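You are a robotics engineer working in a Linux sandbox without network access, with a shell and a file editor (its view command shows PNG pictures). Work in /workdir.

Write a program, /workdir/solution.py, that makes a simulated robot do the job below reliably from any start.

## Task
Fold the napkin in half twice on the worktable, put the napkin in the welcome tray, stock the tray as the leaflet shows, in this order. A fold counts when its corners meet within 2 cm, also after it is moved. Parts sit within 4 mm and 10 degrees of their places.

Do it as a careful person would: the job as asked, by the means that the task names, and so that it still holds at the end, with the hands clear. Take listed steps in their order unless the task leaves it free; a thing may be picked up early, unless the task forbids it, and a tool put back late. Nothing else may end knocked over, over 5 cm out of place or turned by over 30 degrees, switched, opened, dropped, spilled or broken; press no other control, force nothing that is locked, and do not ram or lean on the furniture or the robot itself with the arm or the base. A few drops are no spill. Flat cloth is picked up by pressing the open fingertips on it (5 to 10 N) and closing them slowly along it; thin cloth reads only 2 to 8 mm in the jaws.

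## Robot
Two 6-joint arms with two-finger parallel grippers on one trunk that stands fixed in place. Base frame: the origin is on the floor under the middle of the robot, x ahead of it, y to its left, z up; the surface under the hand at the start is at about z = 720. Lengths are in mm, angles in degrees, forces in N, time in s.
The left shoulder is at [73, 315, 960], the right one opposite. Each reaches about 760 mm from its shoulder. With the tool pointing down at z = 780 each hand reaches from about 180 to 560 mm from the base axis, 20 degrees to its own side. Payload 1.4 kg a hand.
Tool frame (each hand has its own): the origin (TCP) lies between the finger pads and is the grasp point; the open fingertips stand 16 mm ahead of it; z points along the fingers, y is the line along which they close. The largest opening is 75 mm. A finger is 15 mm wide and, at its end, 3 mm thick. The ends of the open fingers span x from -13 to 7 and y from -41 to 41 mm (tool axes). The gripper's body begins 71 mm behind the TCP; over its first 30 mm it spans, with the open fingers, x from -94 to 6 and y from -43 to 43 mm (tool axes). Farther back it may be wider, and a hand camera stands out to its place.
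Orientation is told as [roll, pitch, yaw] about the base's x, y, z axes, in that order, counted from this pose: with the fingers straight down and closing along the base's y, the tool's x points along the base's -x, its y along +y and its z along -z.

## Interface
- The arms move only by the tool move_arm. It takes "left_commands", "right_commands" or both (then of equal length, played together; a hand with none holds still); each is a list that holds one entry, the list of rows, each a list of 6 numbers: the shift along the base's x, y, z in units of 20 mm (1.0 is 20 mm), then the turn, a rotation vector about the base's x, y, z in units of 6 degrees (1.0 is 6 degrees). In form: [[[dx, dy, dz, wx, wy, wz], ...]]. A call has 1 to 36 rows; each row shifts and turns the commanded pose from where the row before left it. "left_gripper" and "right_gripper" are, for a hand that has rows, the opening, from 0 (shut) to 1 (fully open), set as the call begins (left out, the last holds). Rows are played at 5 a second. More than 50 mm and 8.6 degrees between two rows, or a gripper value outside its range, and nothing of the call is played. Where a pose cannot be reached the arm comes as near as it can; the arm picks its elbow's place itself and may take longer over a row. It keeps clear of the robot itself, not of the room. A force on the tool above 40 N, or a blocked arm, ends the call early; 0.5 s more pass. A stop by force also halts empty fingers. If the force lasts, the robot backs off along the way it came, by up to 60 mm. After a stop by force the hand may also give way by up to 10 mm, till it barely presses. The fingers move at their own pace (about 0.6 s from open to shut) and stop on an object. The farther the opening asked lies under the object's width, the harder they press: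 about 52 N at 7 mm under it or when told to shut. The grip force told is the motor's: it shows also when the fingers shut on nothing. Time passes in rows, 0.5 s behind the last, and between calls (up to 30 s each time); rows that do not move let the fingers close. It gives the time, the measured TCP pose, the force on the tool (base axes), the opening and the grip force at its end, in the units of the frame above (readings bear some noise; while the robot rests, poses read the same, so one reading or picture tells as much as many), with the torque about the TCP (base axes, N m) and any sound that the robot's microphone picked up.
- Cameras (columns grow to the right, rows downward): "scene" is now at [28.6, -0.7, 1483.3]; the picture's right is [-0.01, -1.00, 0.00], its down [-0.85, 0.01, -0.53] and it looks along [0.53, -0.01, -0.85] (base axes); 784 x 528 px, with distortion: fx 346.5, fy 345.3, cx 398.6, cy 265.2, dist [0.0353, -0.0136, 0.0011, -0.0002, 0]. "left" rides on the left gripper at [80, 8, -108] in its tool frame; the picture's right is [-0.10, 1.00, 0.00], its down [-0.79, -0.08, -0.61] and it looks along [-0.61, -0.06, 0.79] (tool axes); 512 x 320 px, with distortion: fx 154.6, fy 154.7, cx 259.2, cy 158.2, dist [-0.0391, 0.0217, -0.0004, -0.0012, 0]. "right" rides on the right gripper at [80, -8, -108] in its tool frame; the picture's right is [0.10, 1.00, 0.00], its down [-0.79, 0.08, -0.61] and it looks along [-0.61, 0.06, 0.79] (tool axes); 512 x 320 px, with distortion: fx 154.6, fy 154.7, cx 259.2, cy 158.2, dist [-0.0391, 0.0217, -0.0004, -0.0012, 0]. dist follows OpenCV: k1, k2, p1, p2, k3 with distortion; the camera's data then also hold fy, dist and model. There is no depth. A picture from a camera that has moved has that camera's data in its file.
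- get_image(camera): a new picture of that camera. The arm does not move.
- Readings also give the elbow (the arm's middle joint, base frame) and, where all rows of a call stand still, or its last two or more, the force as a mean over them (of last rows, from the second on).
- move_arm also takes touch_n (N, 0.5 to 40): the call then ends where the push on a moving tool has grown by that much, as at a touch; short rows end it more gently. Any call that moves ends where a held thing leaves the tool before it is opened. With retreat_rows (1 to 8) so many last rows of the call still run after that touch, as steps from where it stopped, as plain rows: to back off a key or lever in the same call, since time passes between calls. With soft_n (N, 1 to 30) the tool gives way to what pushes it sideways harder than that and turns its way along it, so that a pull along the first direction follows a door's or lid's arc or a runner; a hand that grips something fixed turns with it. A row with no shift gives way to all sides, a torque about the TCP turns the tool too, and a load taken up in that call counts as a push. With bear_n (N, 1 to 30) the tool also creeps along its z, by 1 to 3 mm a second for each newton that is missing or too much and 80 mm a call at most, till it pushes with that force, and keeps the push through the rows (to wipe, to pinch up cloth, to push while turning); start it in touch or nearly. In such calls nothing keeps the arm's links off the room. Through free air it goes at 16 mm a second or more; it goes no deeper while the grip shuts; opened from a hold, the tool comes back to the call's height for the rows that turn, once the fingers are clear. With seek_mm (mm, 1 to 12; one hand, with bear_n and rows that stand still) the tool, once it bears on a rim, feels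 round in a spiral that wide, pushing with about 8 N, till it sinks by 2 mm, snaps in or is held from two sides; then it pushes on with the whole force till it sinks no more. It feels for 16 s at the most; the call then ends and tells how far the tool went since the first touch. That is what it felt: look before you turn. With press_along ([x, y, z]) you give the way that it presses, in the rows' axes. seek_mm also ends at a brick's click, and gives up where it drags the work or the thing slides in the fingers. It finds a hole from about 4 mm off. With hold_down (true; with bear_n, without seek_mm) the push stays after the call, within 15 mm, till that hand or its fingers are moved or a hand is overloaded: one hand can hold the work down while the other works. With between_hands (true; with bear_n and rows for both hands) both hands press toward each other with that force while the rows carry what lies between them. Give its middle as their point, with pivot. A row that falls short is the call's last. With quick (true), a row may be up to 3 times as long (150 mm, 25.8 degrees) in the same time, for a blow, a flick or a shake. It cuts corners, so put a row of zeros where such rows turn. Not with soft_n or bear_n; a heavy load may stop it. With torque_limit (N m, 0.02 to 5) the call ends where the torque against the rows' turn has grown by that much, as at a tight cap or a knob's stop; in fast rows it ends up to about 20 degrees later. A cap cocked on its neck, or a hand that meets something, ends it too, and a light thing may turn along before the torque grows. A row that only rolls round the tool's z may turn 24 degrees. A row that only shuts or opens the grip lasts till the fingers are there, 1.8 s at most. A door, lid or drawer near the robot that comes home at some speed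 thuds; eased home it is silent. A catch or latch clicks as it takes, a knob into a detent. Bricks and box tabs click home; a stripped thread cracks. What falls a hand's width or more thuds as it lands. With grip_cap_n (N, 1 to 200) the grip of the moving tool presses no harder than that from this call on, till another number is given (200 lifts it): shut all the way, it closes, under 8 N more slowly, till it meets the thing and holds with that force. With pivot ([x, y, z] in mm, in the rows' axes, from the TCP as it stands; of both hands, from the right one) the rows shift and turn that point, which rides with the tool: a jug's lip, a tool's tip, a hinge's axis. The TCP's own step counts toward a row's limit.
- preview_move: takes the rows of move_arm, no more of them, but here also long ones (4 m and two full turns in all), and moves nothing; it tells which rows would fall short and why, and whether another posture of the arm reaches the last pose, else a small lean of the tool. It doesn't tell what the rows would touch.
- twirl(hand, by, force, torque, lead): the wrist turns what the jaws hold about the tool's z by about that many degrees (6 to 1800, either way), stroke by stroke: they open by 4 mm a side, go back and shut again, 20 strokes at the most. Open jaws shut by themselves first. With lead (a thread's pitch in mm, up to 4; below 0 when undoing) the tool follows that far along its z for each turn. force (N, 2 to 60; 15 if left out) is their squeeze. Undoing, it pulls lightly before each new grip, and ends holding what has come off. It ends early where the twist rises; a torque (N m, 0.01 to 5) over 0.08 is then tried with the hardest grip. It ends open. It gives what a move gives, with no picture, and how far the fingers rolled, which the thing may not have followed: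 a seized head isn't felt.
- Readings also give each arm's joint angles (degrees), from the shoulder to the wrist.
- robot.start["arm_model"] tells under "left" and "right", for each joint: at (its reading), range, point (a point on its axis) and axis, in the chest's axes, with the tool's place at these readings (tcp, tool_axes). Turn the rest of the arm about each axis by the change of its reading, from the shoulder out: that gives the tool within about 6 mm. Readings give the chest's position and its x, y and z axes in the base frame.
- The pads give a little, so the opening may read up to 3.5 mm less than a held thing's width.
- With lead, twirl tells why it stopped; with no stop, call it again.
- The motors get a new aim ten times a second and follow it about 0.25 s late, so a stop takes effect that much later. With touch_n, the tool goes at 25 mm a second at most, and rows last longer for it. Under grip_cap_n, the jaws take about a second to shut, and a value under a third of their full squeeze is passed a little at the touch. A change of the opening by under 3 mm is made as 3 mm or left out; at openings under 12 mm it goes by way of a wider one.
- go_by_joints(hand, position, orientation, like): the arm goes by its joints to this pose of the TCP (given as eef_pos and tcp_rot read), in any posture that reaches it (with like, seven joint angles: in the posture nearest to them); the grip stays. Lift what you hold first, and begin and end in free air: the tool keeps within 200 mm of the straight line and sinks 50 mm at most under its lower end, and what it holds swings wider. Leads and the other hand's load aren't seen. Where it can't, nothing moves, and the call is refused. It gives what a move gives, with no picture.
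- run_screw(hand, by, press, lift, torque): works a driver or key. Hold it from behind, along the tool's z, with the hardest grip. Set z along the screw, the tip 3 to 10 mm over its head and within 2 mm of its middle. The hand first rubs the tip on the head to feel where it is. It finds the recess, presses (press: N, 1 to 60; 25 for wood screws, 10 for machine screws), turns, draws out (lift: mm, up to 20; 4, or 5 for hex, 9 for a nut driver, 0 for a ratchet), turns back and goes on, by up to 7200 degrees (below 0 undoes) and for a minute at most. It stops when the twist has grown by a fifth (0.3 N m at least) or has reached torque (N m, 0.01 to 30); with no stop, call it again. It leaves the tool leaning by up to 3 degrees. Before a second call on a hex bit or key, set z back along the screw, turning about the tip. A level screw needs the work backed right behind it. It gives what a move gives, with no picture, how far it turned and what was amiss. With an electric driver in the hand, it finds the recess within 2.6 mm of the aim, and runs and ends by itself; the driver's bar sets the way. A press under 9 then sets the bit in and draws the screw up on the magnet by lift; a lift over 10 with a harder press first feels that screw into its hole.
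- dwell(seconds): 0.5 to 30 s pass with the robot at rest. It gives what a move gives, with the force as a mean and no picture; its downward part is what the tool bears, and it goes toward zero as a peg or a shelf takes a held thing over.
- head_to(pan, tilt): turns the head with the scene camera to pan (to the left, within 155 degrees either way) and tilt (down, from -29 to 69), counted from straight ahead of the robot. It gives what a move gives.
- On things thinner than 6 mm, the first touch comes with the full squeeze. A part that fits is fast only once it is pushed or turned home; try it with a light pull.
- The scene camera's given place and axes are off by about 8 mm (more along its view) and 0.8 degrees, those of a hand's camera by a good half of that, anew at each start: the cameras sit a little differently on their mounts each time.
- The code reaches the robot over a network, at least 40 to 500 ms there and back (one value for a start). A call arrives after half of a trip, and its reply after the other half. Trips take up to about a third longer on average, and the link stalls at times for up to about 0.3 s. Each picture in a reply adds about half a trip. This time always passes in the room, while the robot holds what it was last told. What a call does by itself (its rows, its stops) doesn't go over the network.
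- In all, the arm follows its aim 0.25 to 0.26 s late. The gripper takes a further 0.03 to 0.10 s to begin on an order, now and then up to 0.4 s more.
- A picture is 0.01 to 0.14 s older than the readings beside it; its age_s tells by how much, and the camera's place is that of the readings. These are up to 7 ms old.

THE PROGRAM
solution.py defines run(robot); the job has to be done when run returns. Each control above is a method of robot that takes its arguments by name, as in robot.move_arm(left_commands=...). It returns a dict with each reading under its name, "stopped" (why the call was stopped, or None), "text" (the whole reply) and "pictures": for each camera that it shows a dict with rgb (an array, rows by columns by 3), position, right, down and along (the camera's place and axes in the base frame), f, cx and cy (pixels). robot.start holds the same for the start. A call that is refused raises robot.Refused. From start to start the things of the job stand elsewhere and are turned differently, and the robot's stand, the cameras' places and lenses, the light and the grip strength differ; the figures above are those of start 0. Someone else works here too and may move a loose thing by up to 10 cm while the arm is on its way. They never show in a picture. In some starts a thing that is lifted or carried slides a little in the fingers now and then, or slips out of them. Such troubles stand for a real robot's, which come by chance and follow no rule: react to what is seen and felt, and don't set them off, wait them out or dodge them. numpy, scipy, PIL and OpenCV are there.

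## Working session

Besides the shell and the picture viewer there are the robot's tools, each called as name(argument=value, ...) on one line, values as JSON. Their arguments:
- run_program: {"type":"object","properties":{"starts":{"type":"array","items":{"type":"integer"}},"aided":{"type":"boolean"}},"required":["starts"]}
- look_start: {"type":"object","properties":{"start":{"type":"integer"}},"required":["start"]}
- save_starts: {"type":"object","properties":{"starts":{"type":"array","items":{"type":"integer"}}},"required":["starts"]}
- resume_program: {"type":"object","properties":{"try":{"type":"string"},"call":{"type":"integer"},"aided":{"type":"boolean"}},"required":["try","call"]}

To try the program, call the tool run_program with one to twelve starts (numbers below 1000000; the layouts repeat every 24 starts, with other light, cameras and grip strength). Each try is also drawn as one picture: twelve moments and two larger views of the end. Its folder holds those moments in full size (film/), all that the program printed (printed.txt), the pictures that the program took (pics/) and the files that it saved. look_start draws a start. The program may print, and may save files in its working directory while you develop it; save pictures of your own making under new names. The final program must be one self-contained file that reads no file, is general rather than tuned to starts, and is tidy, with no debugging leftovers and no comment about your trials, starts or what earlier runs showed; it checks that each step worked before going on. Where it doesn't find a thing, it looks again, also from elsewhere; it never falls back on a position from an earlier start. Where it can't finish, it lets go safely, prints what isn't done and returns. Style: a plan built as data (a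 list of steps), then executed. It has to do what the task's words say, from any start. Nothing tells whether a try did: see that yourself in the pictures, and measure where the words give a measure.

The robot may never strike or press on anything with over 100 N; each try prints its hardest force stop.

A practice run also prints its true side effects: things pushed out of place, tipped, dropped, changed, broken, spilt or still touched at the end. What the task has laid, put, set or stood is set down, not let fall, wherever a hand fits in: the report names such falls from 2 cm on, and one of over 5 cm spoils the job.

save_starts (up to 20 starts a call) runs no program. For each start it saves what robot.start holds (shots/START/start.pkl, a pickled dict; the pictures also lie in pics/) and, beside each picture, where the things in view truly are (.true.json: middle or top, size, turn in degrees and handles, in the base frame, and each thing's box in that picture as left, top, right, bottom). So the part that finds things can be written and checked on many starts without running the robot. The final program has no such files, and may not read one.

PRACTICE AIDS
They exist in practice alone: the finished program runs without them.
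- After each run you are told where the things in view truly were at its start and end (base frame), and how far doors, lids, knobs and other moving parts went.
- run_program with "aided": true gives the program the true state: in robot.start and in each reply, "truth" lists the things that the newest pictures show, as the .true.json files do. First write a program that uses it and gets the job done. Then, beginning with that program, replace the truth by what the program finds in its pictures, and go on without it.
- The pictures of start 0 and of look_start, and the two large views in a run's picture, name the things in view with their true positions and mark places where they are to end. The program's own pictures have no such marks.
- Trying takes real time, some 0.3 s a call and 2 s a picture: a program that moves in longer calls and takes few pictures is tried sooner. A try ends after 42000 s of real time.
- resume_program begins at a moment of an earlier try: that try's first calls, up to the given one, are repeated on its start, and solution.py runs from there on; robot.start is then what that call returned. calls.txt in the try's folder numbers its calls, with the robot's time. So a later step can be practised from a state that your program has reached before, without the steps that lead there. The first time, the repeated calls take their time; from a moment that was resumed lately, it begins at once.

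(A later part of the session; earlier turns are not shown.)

```bash
cd /workdir/dev; cat hl.py p_parts1.py; cat p_lab7.py; wc -l hs.py p_lab4.py mock.py mp.py pl.py
```

```text
"""logging for the real flow: truth is used for the logs alone"""
from hs import *
import hs
KN={'schnapps flask':FLASK,'cranberry jam jar':CRANBERRY,'apricot jam jar':APRICOT,'little honey jar':HONEY,'pewter cup':CUP,'souvenir cow bell':BELL,'wooden heart':HEART}
OFF=np.zeros(3)
def tpart(kind,near):
    T=[t for t in STATE['truth'] or [] if KN.get(t['name']) is kind and 'centre' in t]
    return min(T,key=lambda t:norm(t['centre']+OFF-near)) if T else None
def perr(p):
    t=tpart(p.kind,p.middle)
    if not t: return '?'
    return f"{p.middle-t['centre']-OFF} tilt {np.degrees(np.arccos(clamp(p.pose[1][2,2]))):.0f}/{t['tilt']}"
def toff(kind,pocket,near):
    t=tpart(kind,near); y=truth('welcome tray')
    if not(t and y): return '?'
    T=Tray(np.array(y['centre'],float),y['yaw']); s=Tray.seat(T.rack,pocket)[0]
    return f"{np.array(t['centre'])-s-kind.height/2*Z} tilt {t['tilt']}"+(f" yaw {wrap(t['yaw']-y['yaw'],180):.0f}" if kind.slab else '')
def part_hooks(w,other=None):
    def hook(tag,*a):
        if tag=='sight':
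            p,s,v=a; log('SIGHT',p.kind.name,'err',perr(s),'moved',s.middle-p.middle,f'score {s.score:.0f} fit {s.fit:.2f}'); STATE['pics'][-1].update(parts=[s],what='sight')
        elif tag=='atpick':
            arm,pick,mv=a; STATE['mv']=mv; log('PICK',arm.name,mv.hold.kind.name,'ypl',ypl(pick.pose[1]),'w',mv.hold.width,'pad',mv.hold.pad[2],'open',pick.opening,f'cost {mv.cost:.1f}','err',arm.pose[0]-pick.pose[0],'goal',mv.goal.pocket,mv.goal.pose[0])
        elif tag=='inhand':
            h,foot,fit,v,pose,hand=a; p=replace(h,foot=foot).part_at(pose)
            log('  inhand',f'fit {fit:.2f}','shift',foot[0]-h.foot[0],'turn',np.degrees(turn_of(foot[1]@h.foot[1].T)),'err',perr(p))
            if STATE['pics'][-1]['view'] is not v: keep(v,'glance',pose=pose)
            STATE['pics'][-1].update(parts=[p],what='inhand',hold=h,hand=hand,tool=pose)
        elif tag=='level': log('  level',a[0])
        elif tag=='rack':
            r,fit,v,b=a; log('  rack',f'fit {fit:.2f}',r[0]-w.tray.rack[0],np.degrees(turn_of(r[1]@w.tray.axes.T))); STATE['pics'][-1].update(rack=r,behind=b,seated=dict(w.seated))
        elif tag=='off': mv=STATE['mv']; log('  OFF',a[0],'true',toff(mv.hold.kind,mv.goal.pocket,a[1].pose[0]),'F',a[1].force)
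        elif tag in('down','seek') and len(a)>1: log('  '+tag.upper(),a[0].pose[0]-a[1][0],'F',a[0].force,a[2]['text'][-200:].replace('\n',' ') if tag=='seek' else '')
        elif tag=='set': log('  SET',a[0].hold.part_at(a[0].pose).pose[0]-a[1][0],'F',a[0].force)
        elif tag=='seated':
            arm,kind,rack,pocket=a; keep(w.glance(arm),'glance',pose=arm.pose,what='seated',rack=rack,kind=kind,pocket=pocket,hand=arm.own_pixels(),seated=dict(w.seated)); log('SEATED',kind.name,toff(kind,pocket,arm.pose[0])); dump()
        elif tag=='trouble': log('TROUBLE',a[0],[l.split('in ')[-1] for l in traceback.format_exc().split('\n') if 'File' in l][-4:]); dump()
        elif other: other(tag,*a)
    sol.HOOK=hook
_obs=Worker.observe
def obs(s):
    t0=time.process_time(); _obs(s); T=[t for t in STATE['truth'] or [] if t['name']=='worktable']
    if T: OFF[:2]=(s.table.low+s.table.high)/2-T[0]['top'][:2]
    y=truth('welcome tray'); STATE['pics'][-1].update(parts=list(map(replace,s.loose)),cloth=s.cloth,tray=s.tray)
    bad=[f'{p.kind.name[:5]} {p.score:.0f} {perr(p)}' for p in s.loose if p.score<SURE or not tpart(p.kind,p.middle) or norm(p.middle-tpart(p.kind,p.middle)['centre']-OFF)>8] if y else [f'{p.kind.name[:5]} {p.score:.0f} {p.middle}' for p in s.loose if p.score<SURE]
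    log(f'OBSERVE cpu {time.process_time()-t0:.1f}',*([ 'tray',(s.tray.centre-y['centre']-OFF)[:2],round(wrap(s.tray.yaw-y['yaw']),1),y['centre'][:2],y['yaw']] if y else []),*bad)
Worker.observe=obs
hs.nap=lambda *a:None
def store(w,name):
    r=w.body.robot; w.body.robot=w.body.last=None; pickle.dump((w.__dict__,OFF),open(name+'.pkl','wb')); w.body.robot=r; log('SAVED',name,'after call',STATE['n'])
def restored(cls,robot,path):
    w=cls.__new__(cls); w.__dict__,OFF[:]=pickle.load(open(path,'rb')); w.body.robot=robot; return w
Kind.__reduce__=lambda k:(kind_named,(k.name,))
def kind_named(n): return [k for k in KN.values() if k.name==n][0]
import sys; sys.path.insert(0,'/workdir/dev')
from hl import *
class Job(NapkinWork,PartWork): pass
STEPS=[(FLASK,0),(CRANBERRY,1),(APRICOT,2),(HONEY,3),(HEART,6),(BELL,5),(CUP,4),(CUP,7)]
def heap_away(w):
    c=w.see_cloth(); A=w.right
    Q=w.choose_pinches({A:Pinch(c.middle,0,70,press=6)},80); w.pinch(Q,60)
    R=A.pose[1]; bed=w.tray.bed
    w.carry([{A:(at_height(nib_of(A.pose),900),R)},{A:(at_height(bed,900),R)},{A:(at_height(bed,750),R)}],pace=30,loaded=True); w.let_go([A],70)
@guarded
def run(robot):
    w=Job(robot); part_hooks(w); w.survey([k for k,_ in STEPS])
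    try: heap_away(w)
    except Trouble as e: log('heap',e)
    for k,p in STEPS:
        if time.time()-STATE['t0']>LIMIT: break
        store(w,f'before{p}')
        try: w.stock(k,p)
        except Trouble as e: log('FAIL',k.name,e)
    w.observe()
LIMIT=2200
import sys; sys.path.insert(0,'/workdir/dev')
from hs import *
from p_lab4 import look_at,closeups,from_tray
import random
def hk(w):
    def hook(tag,a=None):
        if tag=='plan':
            STATE['P']=a; STATE['pics'][-1].update(poses=[p.pose for p in a.values()],P=dict(P),pinches=list(a.values())); log('PLAN',w.stage,0,0,[(p.point.round(),round(p.yaw),p.lean,p.opening) for p in a.values()]); return
        if tag=='note': log('NOTE',a); return
        if tag=='ends': STATE['pics'][-1]['ends']=a; return
        if tag in('pressed','shut','lifted') and w.stage: log('  ',tag,*[f'{x.name[0]} open {x.opening} sq {x.squeeze} off {nib_of(x.pose)-p.point} F {x.force}' for x,p in STATE['P'].items()])
        if tag=='hang' and w.stage in(1,2): w.overview(); STATE['pics'][-1].update(tag='hang',stage=w.stage); log(tag.upper(),w.stage,gaps(),OC()[:,2]-720)
    sol.HOOK=hook
def late(): return time.time()-STATE['t0']>LIMIT
def ready(w,c):
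    a,b,cc,d=w.in_order(c)
    return c.area>.9*NAPKIN**2 and abs(norm(a-d)-NAPKIN)<12 and min(norm(b-a),norm(cc-d))>NAPKIN-24 and abs(unit(b-a+cc-d)[0])>.85 and c.bluntness().max()<20
def attempt(w,f,*a):
    try: f(*a); return True
    except Trouble as e: log('TROUBLE',e,[x.opening for x in w.arms],[l.split('in ')[-1] for l in traceback.format_exc().split('\n') if 'File' in l][-4:])
def pat(w,c,F):
    oc=OC(); top=oc[oc[:,2].argmax()]; p=at_height(top+8*unit(flat(c.middle-top)),720)
    for A in sorted(w.arms,key=lambda a:-a.side*p[1]):
        Q=w.choose_pinches({A:Pinch(p,bearing(p-A.chain.base),8)},80)
        if Q: break
    else: raise Trouble('no pat')
    Q[A].point[2]=735
    poses=w.approach(Q); pose=shifted(poses[A],-12*Z)
    w.body.move({A:[pose]},pace=6,rest=3,push={A:-F*Z},pressing=True); w.body.call('dwell',seconds=3); log('PAT',F,nib_of(A.pose)-p,A.force)
    w.body.move({A:[shifted(pose,50*Z)]},pace=12)
def cycle(w,rng):
    log('CYCLE'); best=0; stale=0; skip=False; w.stage=0
    while not late():
        c=look_at(w,'spread'); dump()
        if len(w.grips)==2 and ready(w,c) and not skip:
            save(w,f'flat{STATE["n"]}'); w.stage=1; ok=attempt(w,w.fold_once,c); w.stage=0
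            if ok: break
            skip=True; continue
        skip=False; stale=0 if c.area>best+2500 or c.area>.7*NAPKIN**2 else stale+1; best=max(best,c.area); one=stale==3
        if one: best=0
        attempt(w,w.spread_once,c,one)
        if STATE['n']>900: return True
    else: return True
    c=look_at(w,'fold1'); g=sorted(gaps())
    if g[1]>22:
        if late(): return True
        attempt(w,lambda:w.lay(first(w.unfold_strip(c),'no unfold'))); return
    if not attempt(w,w.swivel,c): return
    c=look_at(w,'swivel'); save(w,f'half{STATE["n"]}'); w.stage=2
    if not attempt(w,w.fold_again,c): return
    c=look_at(w,'fold2'); save(w,f'quarter{STATE["n"]}'); closeups(w,'packet'); w.park()
    if max(gaps())<34 and OC()[:,2].max()>720+13:
        G=w.grips; attempt(w,pat,w,c,rng.choice([10,20])); w.grips=G; c=look_at(w,'pat')
    if max(gaps())<24:
        w.stage=3; attempt(w,w.put_in_tray,c,ttray()); w.park(); w.overview(); STATE['pics'][-1].update(stage=3,what='tray')
        log('SEE tray',gaps(),((OC()-ttray().bed)@ttray().axes).round().tolist()); w.stage=0; closeups(w,'intray')
        if time.time()-STATE['t0']<LIMIT-900: attempt(w,from_tray,w)
        else: return True
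    elif time.time()-STATE['t0']<LIMIT-700:
        w.stage=0; m=OC().mean(0); attempt(w,lambda:w.lay(first(w.unfold_by(at_height(m+42*unit(flat(c.middle-m)),723)),'no unfold')))
    else: return True
LIMIT=2300
@guarded
def run(robot):
    w=aided(NapkinWork,robot); hk(w); n=startno(); rng=random.Random(n)
    P.update([dict(opf=72),dict(opf=60)][n//24%2])
    while not late() and not cycle(w,rng): dump()
  132 hs.py
   68 p_lab4.py
   54 mock.py
   41 mp.py
   23 pl.py
  318 total
```

```bash
cd /workdir/dev; cat hs.py p_lab4.py mock.py mp.py; ls ../runs | tail -40 | tr '\n' ' '
```

```text
"""dev harness: logging wrappers round the built module"""
import sys,pickle,time,os,traceback
sys.path.insert(0,'/workdir/dev')
import sol
from sol import *
np.set_printoptions(precision=1,suppress=True,linewidth=200)
_F=None; STATE=dict(n=0,t=0,truth=None,t0=time.time(),pics=[])
def log(*a):
    global _F
    if _F is None: _F=open('log.txt','w')
    _F.write(f"[{STATE['n']} {STATE['t']:.0f}s {time.time()-STATE['t0']:.0f}r] "+' '.join(str(x) for x in a)+'\n');_F.flush()
_call=Body.call
def call(self,control,**k):
    r=_call(self,control,**k); STATE['n']+=1; self.last=r if 'left_eef_pos' in r else getattr(self,'last',None); STATE['t']=r.get('time_s',STATE['t'])
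    if r.get('truth') is not None: STATE['truth']=r['truth']
    if control!='preview_move':
      for l in r['text'].split('\n'):
        if any(w in l for w in('reach','sound','touch','left the','slip','heard')): log('   !',l[:160])
    if r['stopped']: log('   stopped',r['stopped'])
    return r
Body.call=call
def truth(name):
    T=[t for t in STATE['truth'] or [] if t['name']==name and 'centre' in t]
    return T[0] if T else None
def ypl(R):
    a=Rotation.from_matrix(R@DOWN.T).as_euler('xyz',degrees=True); return np.array([a[2],-a[1],a[0]])
def keep(view,tag,**k):
    STATE['pics'].append(dict(n=STATE['n'],view=view,tag=tag,truth=STATE['truth'],**k))
_look=Body.look
def look(self,arm,*a,**k):
    v=_look(self,arm,*a,**k); fit,w,g,sp=self.last_fit
    log(f'  look {arm.name} fit {fit:.2f} innov',w.p-g.p,np.degrees(turn_of(w.R@g.R.T)),'resid',w.p-v.p,'at',arm.pose[0],ypl(arm.pose[1]),'mount',arm.mount,f'{arm.tip_match:.2f}')
    keep(v,arm.name,pose=arm.pose,read=arm.read,opening=arm.opening,fit=fit,raw=w)
    return v
Body.look=look
def dump(): pickle.dump(STATE['pics'],open('pics.pkl','wb'))
def guarded(f):
    def run(robot):
        if 'arm_model' not in robot.start:
            pass
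        try: f(robot)
        except Exception: log(traceback.format_exc()); print('EXC',traceback.format_exc()[-300:])
        finally: dump()
    return run

def setup(robot):
    """aided dev start: park, level, map in the true frame"""
    b=Body(robot)
    b.play({a:a.along_joints(a.joints(park(a))) for a in b.arms}); b.call('head_to',pan=0,tilt=58)
    head,mid=level_on_table(b.picture('scene'))
    off=flat(mid-[t for t in STATE['truth'] if t['name']=='worktable'][0]['top'][:2]); log('map off',off)
    head=head.moved(-off); M=TableMap(mid-off[:2])
    t=truth('welcome tray'); d=(M.points-t['centre'])@turn(np.radians(t['yaw'])*Z)
    cov=(abs(d[...,0])<140)&(abs(d[...,1])<200); M.add(head,cov)
    return b,head,M,cov
def park(a): return np.array([150,a.side*555,1000.]),tool(a.side*70,10)
def startno(): return int(os.getcwd().split('start')[-1])

def tsolids():
    if STATE.get('sid') is not STATE['all']: STATE['sid']=STATE['all']; STATE['sol']=_tsolids()
    return STATE['sol']
def _tsolids():
    out=[]
    for t in STATE['all']:
        if 'centre' in t and 'size' in t and t['name']!='napkin':
            R=turn(np.radians(t['yaw'])*Z); h=np.array(t['size'])/2; c=np.array(t['centre'])
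            if t.get('tilt',0)>45: h=np.array([h[2],h[2],h[0]]) if 'flask' not in t['name'] else np.array([45,45,20])
            if t['name']=='welcome tray': out+=Tray(c,t['yaw']).solids(); continue
            if 'leaflet' in t['name']: out.append(Solid(c+[50,0,0],R,h-[0,50,0])); continue
            out.append(Solid(c,R,h))
    return out
def aided(cls,robot):
    class W(cls):
        def things(s): return tsolids()
    globals()['W']=W; W.__qualname__='W'; W.__module__='hs'
    w=W(robot); w.park(); w.body.call('head_to',pan=0,tilt=58)
    head,mid=level_on_table(w.body.picture('scene')); STATE['all']=STATE['truth']
    off=flat(mid-[t for t in STATE['truth'] if t['name']=='worktable'][0]['top'][:2]); log('map off',off)
    w.head=head.moved(-off); w.table=M=TableMap(mid-off[:2])
    t=truth('welcome tray'); d=(M.points-t['centre'])@turn(np.radians(t['yaw'])*Z)
    w.covered=(abs(d[...,0])<122)&(abs(d[...,1])<186); M.add(w.head,w.covered)
    w.N=N=np.array(truth('napkin')['centre'])
    for d,z,yaw in [((-90,135),900,25),((-40,135),890,-10),((-100,125),800,-20)]:
        w.travel({a:w.leaned(a,at_height(N+[d[0],a.side*d[1],0],z),tool(-a.side*yaw)) for a in w.arms})
        for a in w.arms: w.look(a)
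    return w
def save(w,name):
    r=w.body.robot; w.body.robot=w.body.last=None; pickle.dump((w.__dict__,STATE['all']),open(name+'.pkl','wb')); w.body.robot=r; log('SAVED',name,'after call',STATE['n'])
def resumed(cls,robot,path):
    class W(cls):
        def things(s): return tsolids()
    w=W.__new__(W); w.__dict__,STATE['all']=pickle.load(open(path,'rb')); w.body.robot=robot; return w
def nap(tag=''):
    t=truth('napkin')
    if t: log('NAP',tag,t['top_z'],t['lies_open'],np.array(t['own_corners']).astype(int).tolist())
    return t
if hasattr(sol,'Worker'):
    _ov=Worker.overview
    def ov(s):
        v=_ov(s); keep(v,'scene'); nap(); return v
    Worker.overview=ov
    _gr=Body.grip
    def gr(s,o,*a,**k):
        r=_gr(s,o,*a,**k); log('  grip',*[f'{x.name} {x.opening} {x.squeeze}N nib {nib_of(x.pose)} {ypl(x.pose[1])} F {x.force}' for x in o]); return r
    Body.grip=gr
def variant():
    L=open('/workdir/dev/variants.txt').read().strip().split('\n'); open('/workdir/dev/variants.txt','w').write('\n'.join(L[1:])); log('VARIANT',L[0]); return eval(L[0])
def OC(): return np.array(truth('napkin')['own_corners'],float)
def gaps():
    oc=OC(); return [round(norm(oc[i]-oc[j])) for i,j in ((0,1),(2,3),(1,2),(3,0),(0,2),(1,3))]
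def hooks(w):
    def hook(tag,pinches=None):
        if tag=='plan':
            STATE['pics'][-1]['poses']=[p.pose for p in pinches.values()]; log('PLAN',[(p.point.round(),round(p.yaw),p.lean) for p in pinches.values()]); return
        log('  ',tag,*[f'{a.name[0]} open {a.opening} nib {nib_of(a.pose)}' for a in w.arms])
        if tag in('hang','over','down'): w.overview(); STATE['pics'][-1]['tag']=tag
        if tag in ('hang',):
            for a in w.arms:
                if a.opening<74 or nib_of(a.pose)[2]<740: keep(w.body.picture(a.name),'h'+tag)
    sol.HOOK=hook
def see(w,tag):
    c=w.see_cloth(); STATE['pics'][-1]['cloth']=c; log('SEE',tag,'area',round(c.area/NAPKIN**2,2),'sides',c.sides().round(),'true',truth('napkin')['lies_open'],gaps(),OC()[:,2]-720); return c
def ccw():
    oc=OC(); oc[:,2]=720; return oc[np.argsort([bearing(p-oc.mean(0)) for p in oc])]

def ttray():
    t=[t for t in STATE['all'] if t['name']=='welcome tray' and 'centre' in t][0]; return Tray(np.array(t['centre']),t['yaw'])
def old_resumed(cls,robot,path,start):
    w=resumed(cls,robot,path); s=pickle.load(open(f'/workdir/shots/{start}/start.pkl','rb'))
    for a in w.arms:
        a.chain=Chain(s['arm_model'][a.name],np.array(s['chest position'])); a.weights=None
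    w.body.call('dwell',seconds=.5); return w
import sys; sys.path.insert(0,'/workdir/dev')
from hs import *
import random
def hk(w):
    def hook(tag,a=None):
        if tag=='plan':
            STATE['pics'][-1].update(poses=[p.pose for p in a.values()],P=dict(P),pinches=list(a.values())); log('PLAN',[(p.point.round(),round(p.yaw),p.lean,p.opening) for p in a.values()]); STATE['P']=a; return
        if tag=='note': log('NOTE',a); return
        if tag=='ends': STATE['pics'][-1]['ends']=a; return
        if tag in('pressed','lifted'): log('  ',tag,*[f'{x.name[0]} open {x.opening} sq {x.squeeze} off {nib_of(x.pose)-p.point} F {x.force}' for x,p in STATE['P'].items()]); return
        if w.stage and tag in('hang',): w.overview(); STATE['pics'][-1].update(tag='hang',stage=w.stage); log('HANG',w.stage,gaps(),OC()[:,2]-720)
    sol.HOOK=hook
def look_at(w,tag):
    c=see(w,tag); STATE['pics'][-1].update(stage=w.stage,what=tag,grips=list(w.grips)); return c
def closeups(w,tag):
    m=OC().mean(0); A=w.left if tag=='packet' and m[1]>-60 else w.right; out=bearing(m-A.chain.base)
    for d in (-55,55):
        try:
            w.travel({A:w.leaned(A,at_height(m+15*heading(out+d),775),tool(out+d),6.0,room=8.0)},{A:75}); w.look(A); STATE['pics'][-1]['about']=tag
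        except Trouble as e: log('closeup',e)
def from_tray(w):
    A=w.right; oc=OC(); c=oc[oc[:,2].argmax()]; T=ttray(); p=at_height(c+36*unit(flat(T.bed-c)),729)
    for k in range(5):
        Q=w.choose_pinches({A:Pinch(p,bearing(p-A.chain.base),34,press=5)},80)
        if Q: break
        p=p+12*unit(flat(T.bed-p))
    way=heading(100); place=w.free_places()[0]; end=place+120*way; start=end-250*way
    w.lay(first([Q and w.plan_lay(Q,[start+380*Z,start+330*Z,(start+end)/2+160*Z,end+5*Z],Y)],'no way from tray'))
def late(): return time.time()-STATE['t0']>LIMIT
def ready(w,c):
    a,b,cc,d=w.in_order(c)
    return c.area>.86*NAPKIN**2 and abs(norm(a-d)-NAPKIN)<12 and min(norm(b-a),norm(cc-d))>NAPKIN-34 and abs(unit(b-a+cc-d)[0])>.85 and c.bluntness().max()<20
def cycle(w,rng):
    P.update(side1=rng.choice([1,1,-1]))
    log('CYCLE',P); w.stage=0; best=0; stale=0
    for i in range(10):
        c=look_at(w,'spread')
        if len(w.grips)==2 and ready(w,c): break
        if late(): return
        stale=0 if c.area>best+2500 or c.area>.7*NAPKIN**2 else stale+1; best=max(best,c.area); one=stale==3
        if one: best=0
        try: w.spread_once(c,one)
        except Trouble as e: log('TROUBLE',e,[a.opening for a in w.arms])
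    else: return
    save(w,f'flat{STATE["n"]}'); w.stage=1; w.fold_once(c); c=look_at(w,'fold1')
    if sorted(gaps())[1]>27:
        if late(): return
        w.stage=0; w.lay(first(w.unfold_strip(c),'no unfold')); return
    save(w,f'half{STATE["n"]}'); w.stage=2; w.fold_again(c); c=look_at(w,'fold2'); closeups(w,'packet')
    save(w,f'quarter{STATE["n"]}')
    if max(gaps())<27:
        w.stage=3; w.put_in_tray(c,ttray()); w.park(); w.overview(); STATE['pics'][-1].update(stage=3,what='tray')
        log('SEE tray',gaps(),((OC()-ttray().bed)@ttray().axes).round().tolist()); w.stage=0; closeups(w,'intray')
        if time.time()-STATE['t0']<LIMIT-700: from_tray(w)
        else: return True
    elif time.time()-STATE['t0']<LIMIT-500:
        w.stage=0; m=OC().mean(0); w.lay(first(w.unfold_by(at_height(m+42*unit(flat(c.middle-m)),723)),'no unfold'))
    else: return True
LIMIT=2200
@guarded
def run(robot):
    w=aided(NapkinWork,robot); hk(w); n=startno(); rng=random.Random(n); k=n//24%6
    P.update(inset=[45,45,32,32,20,55][k],roll=[0,-20,0,-20,0,0][k])
    while not late():
        try:
            if cycle(w,rng): break
        except Trouble as e: log('TROUBLE',e,traceback.format_exc().split('\n')[-6:-3])
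        dump()
"""offline kinematic stand-in for the robot"""
import sys,json,pickle; sys.path.insert(0,'/workdir/dev')
import sol
from sol import *
import hs
import traceback
NAMES=['finger']*2*len(FINGER)+['body']*9+['neck','m1','m2','wrist','rod','rod','cam']+['fore']*7+['mot']*2
class Mock:
    class Refused(Exception): pass
    def __init__(s,n):
        s.start=pickle.load(open(f'/workdir/shots/{n%24}/start.pkl','rb')); s.arms={k:Arm(k,s.start) for k in('left','right')}
        s.cmd={k:a.read for k,a in s.arms.items()}; s.qc={k:a.q.copy() for k,a in s.arms.items()}; s.open={k:75. for k in s.arms}
        s.t=0; s.solids=lambda:[]; s.held=1.5; s.reset()
    def reset(s): s.gap=s.room=1e3; s.j3=1e3; s.short=0
    def reply(s,text=''):
        r=dict(stopped=None,text=text,time_s=s.t)
        for k,a in s.arms.items():
            p,R=a.chain.pose(a.q); y=hs.ypl(R); q=np.zeros(7); q[JOINTS]=np.degrees(a.q)
            r.update({k+'_eef_pos':p,k+'_tcp_rot':[y[2],-y[1],y[0]],k+'_joint angles':q,k+'_opening':s.open[k],k+'_finger_force':20,k+'_contact_force':[0,0,0]})
        return r
    def head_to(s,**k): return s.reply()
    def dwell(s,**k): return s.reply()
    def move_arm(s,**k):
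        c0=dict(s.cmd); text=''; n=max(len(k.get(a+'_commands',[[]])[0]) for a in s.arms); assert 1<=n<=36; s.t+=n/5+.8
        for h in s.arms:
            if h+'_gripper' in k: s.open[h]=k[h+'_gripper']*75 or s.held
        for i in range(n):
            for h,a in s.arms.items():
                if h+'_commands' not in k: continue
                r=np.array(k[h+'_commands'][0][i]); assert norm(r[:3])<=(7.5 if k.get("quick") else 2.5) and norm(r[3:])<=8.6/6,r
                c=s.cmd[h]=s.cmd[h][0]+20*r[:3],turn(np.radians(6*r[3:]))@s.cmd[h][1]; q=a.chain.solve(c,0)
                if q is None: text='out of reach'; s.short+=1; s.short==1 and print('SHORT',h,i,n,np.degrees(s.qc[h]).round(),c[0].round(),hs.ypl(c[1]).round(),'belief err',s.w and [(x.chain.pose(x.q+x.lag)[0]-c0[h][0]).round() for x in s.w.arms if x.name==h],[f.name for f in traceback.extract_stack() if 'sol.py' in f.filename][-6:-2]); s.cmd[h]=a.chain.pose(s.qc[h]); continue
                s.qc[h]=q; a.q=np.clip(a.q,q-SLACK,q+SLACK); s.j3=min(s.j3,np.degrees(q[2]))
            S=[a.shape(a.q,s.open[h]) for h,a in s.arms.items()]; g=gap_between(*S); s.near(S)
            if g<s.gap: s.gap=g; a,b=S; D=np.linalg.norm(a[0][:,None]-b[0][None],axis=-1)-a[1][:,None]-b[1][None]; i_,j_=np.unravel_index(D.argmin(),D.shape); s.gapwhy=[NAMES[i_],NAMES[j_],a[0][i_].round()]+[f'{f.name}:{f.lineno}' for f in traceback.extract_stack()][-8:-4]
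        return s.reply(text)
    def near(s,S):
        for (c,r),h in zip(S,s.arms):
            for j,x in enumerate(s.solids()):
                d=x.distance(c+max(0,718-c[:,2].min())*Z)-r
                if d.min()<s.room:
                    s.room=d.min(); s.why=f"({h} {NAMES[d.argmin()]} vs {j}@{x.centre.round()} nib {nib_of(s.arms[h].chain.pose(s.arms[h].q)).round()} in {[f.name for f in traceback.extract_stack() if 'sol.py' in f.filename][-7:-3]})"
    def report(s):
        r=f'gap {s.gap:.0f} {s.gapwhy if s.gap<32 else ""} room {s.room:.0f} {s.why if s.room<4 else ""} j3 {s.j3:.0f} short {s.short} t {s.t:.0f}'; s.reset(); return r
def true_things(n):
    T=json.load(open(f'/workdir/shots/{n%24}/pics/000_scene.true.json')); return T if isinstance(T,list) else T['things']
def worker(cls,n,all_=None):
    hs.log=lambda *a:None
    m=Mock(n); hs.STATE['all']=T=all_ or true_things(n)
    class W(cls):
        def things(s): return hs.tsolids()
        def look(s,arm): pass
    w=W(m); w.table=TableMap(np.array([t for t in T if t['name']=='worktable'][0]['top'][:2])); m.solids=w.solids; m.w=w
    w.covered=np.zeros_like(w.table.known); return w,m
"""mock run of the parts job on the stored head pictures"""
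import sys,time; from mock import *; from pv import layout,tl,KN
from multiprocessing import Pool
np.set_printoptions(precision=0,suppress=True)
STEPS=[(FLASK,0),(CRANBERRY,1),(APRICOT,2),(HONEY,3),(HEART,6),(BELL,5),(CUP,4),(CUP,7)]
H={}
for h in pickle.load(open('heads.pkl','rb')): H.setdefault(h['n']%24,h)
Hold.seen=lambda s,*a:s
def made(n,cls=PartWork):
    hs.log=lambda *a:None; m=Mock(n); h=H[n]
    class W(cls):
        def look(s,arm): pass
        def glance(s,arm): pass
        def sight(s,arm,part): pass
        def overview(s): return h['view']
        def aim(s,arm,rack,pocket,spin,view,shifts=0): return rack,arm.hold.tool_at(Tray.seat(rack,pocket),spin)
        def see_hold(s,*a): pass
        def make(s,part,planner):
            def pl():
                t=time.time(); mv=planner(); s.note.append(f'{part.kind.name[:5]}{"~"*int(part.lying)}:'+(f'{mv.arm.name[0]}{hs.ypl(mv.pick.pose[1])[1]:.0f}>{"P" if mv.goal.pocket is not None else "S" if mv.goal.pose[1][2,2]>.7 else "L"} c{mv.cost:.0f}' if mv else 'NONE')+(f' {time.time()-t:.0f}s' if time.time()-t>2 else ''))
                if mv: m.held=mv.hold.width; m.cur=part
                return mv
            return cls.make(s,part,pl)
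    w=W(m); w.note=[]; w.wanted=[k for k,_ in STEPS]; w.head=h['view']; w.table=TableMap(h['mid']); w.table.add(w.head,w.table.known); w.find_large_things(w.head); w.table.known&=~w.covered(w.head.p)
    w.observe(); w.observe=w.park; m.w=w; m.cur=None; m.solids=lambda:w.solids(m.cur) if not m.fresh() else []
    m.fresh=lambda:False; return w,m
def one(n):
    t0=time.time(); w,m=made(n); w.cloth=None; t1=time.time(); lev=[]
    def hook(tag,*a):
        if tag=='trouble': w.note.append('!'+str(a[0]))
        if tag=='level': lev.append(int(a[0]))
        if tag=='set': pass
    sol.HOOK=hook
    try:
        for k,p in STEPS: w.stock(k,p)
    except Trouble as e: w.note.append('FAIL '+str(e))
    except Exception: w.note.append(traceback.format_exc()[-400:])
    return f'{n}: cpu {t1-t0:.0f}+{time.time()-t1:.0f} fits {w.tray.fit:.2f} {w.board.fit:.2f} {w.leaflet.fit:.2f} '+' | '.join(dict.fromkeys(w.note))+f' lev {max(lev or [0])} '+m.report()
if __name__=='__main__':
    with Pool(2) as P:
        for r in P.imap(one,[int(a) for a in sys.argv[1:]] or sorted(H)): print(r[:900],flush=True)
069_start624 070_start624 071_start624 072_start624 073_start624 074_start720 074_start722 074_start724 074_start727 074_start730 074_start734 074_start745 074_start747 074_start749 074_start752 074_start756 074_start761 075_start720 076_start720 077_start722 078_start722 079_start722 080_start722 081_start722 082_start810 082_start816 082_start818 082_start831 083_start840 083_start841 083_start843 083_start844 083_start845 083_start846 083_start848 083_start850 083_start851 083_start853 083_start857 083_start862 
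```

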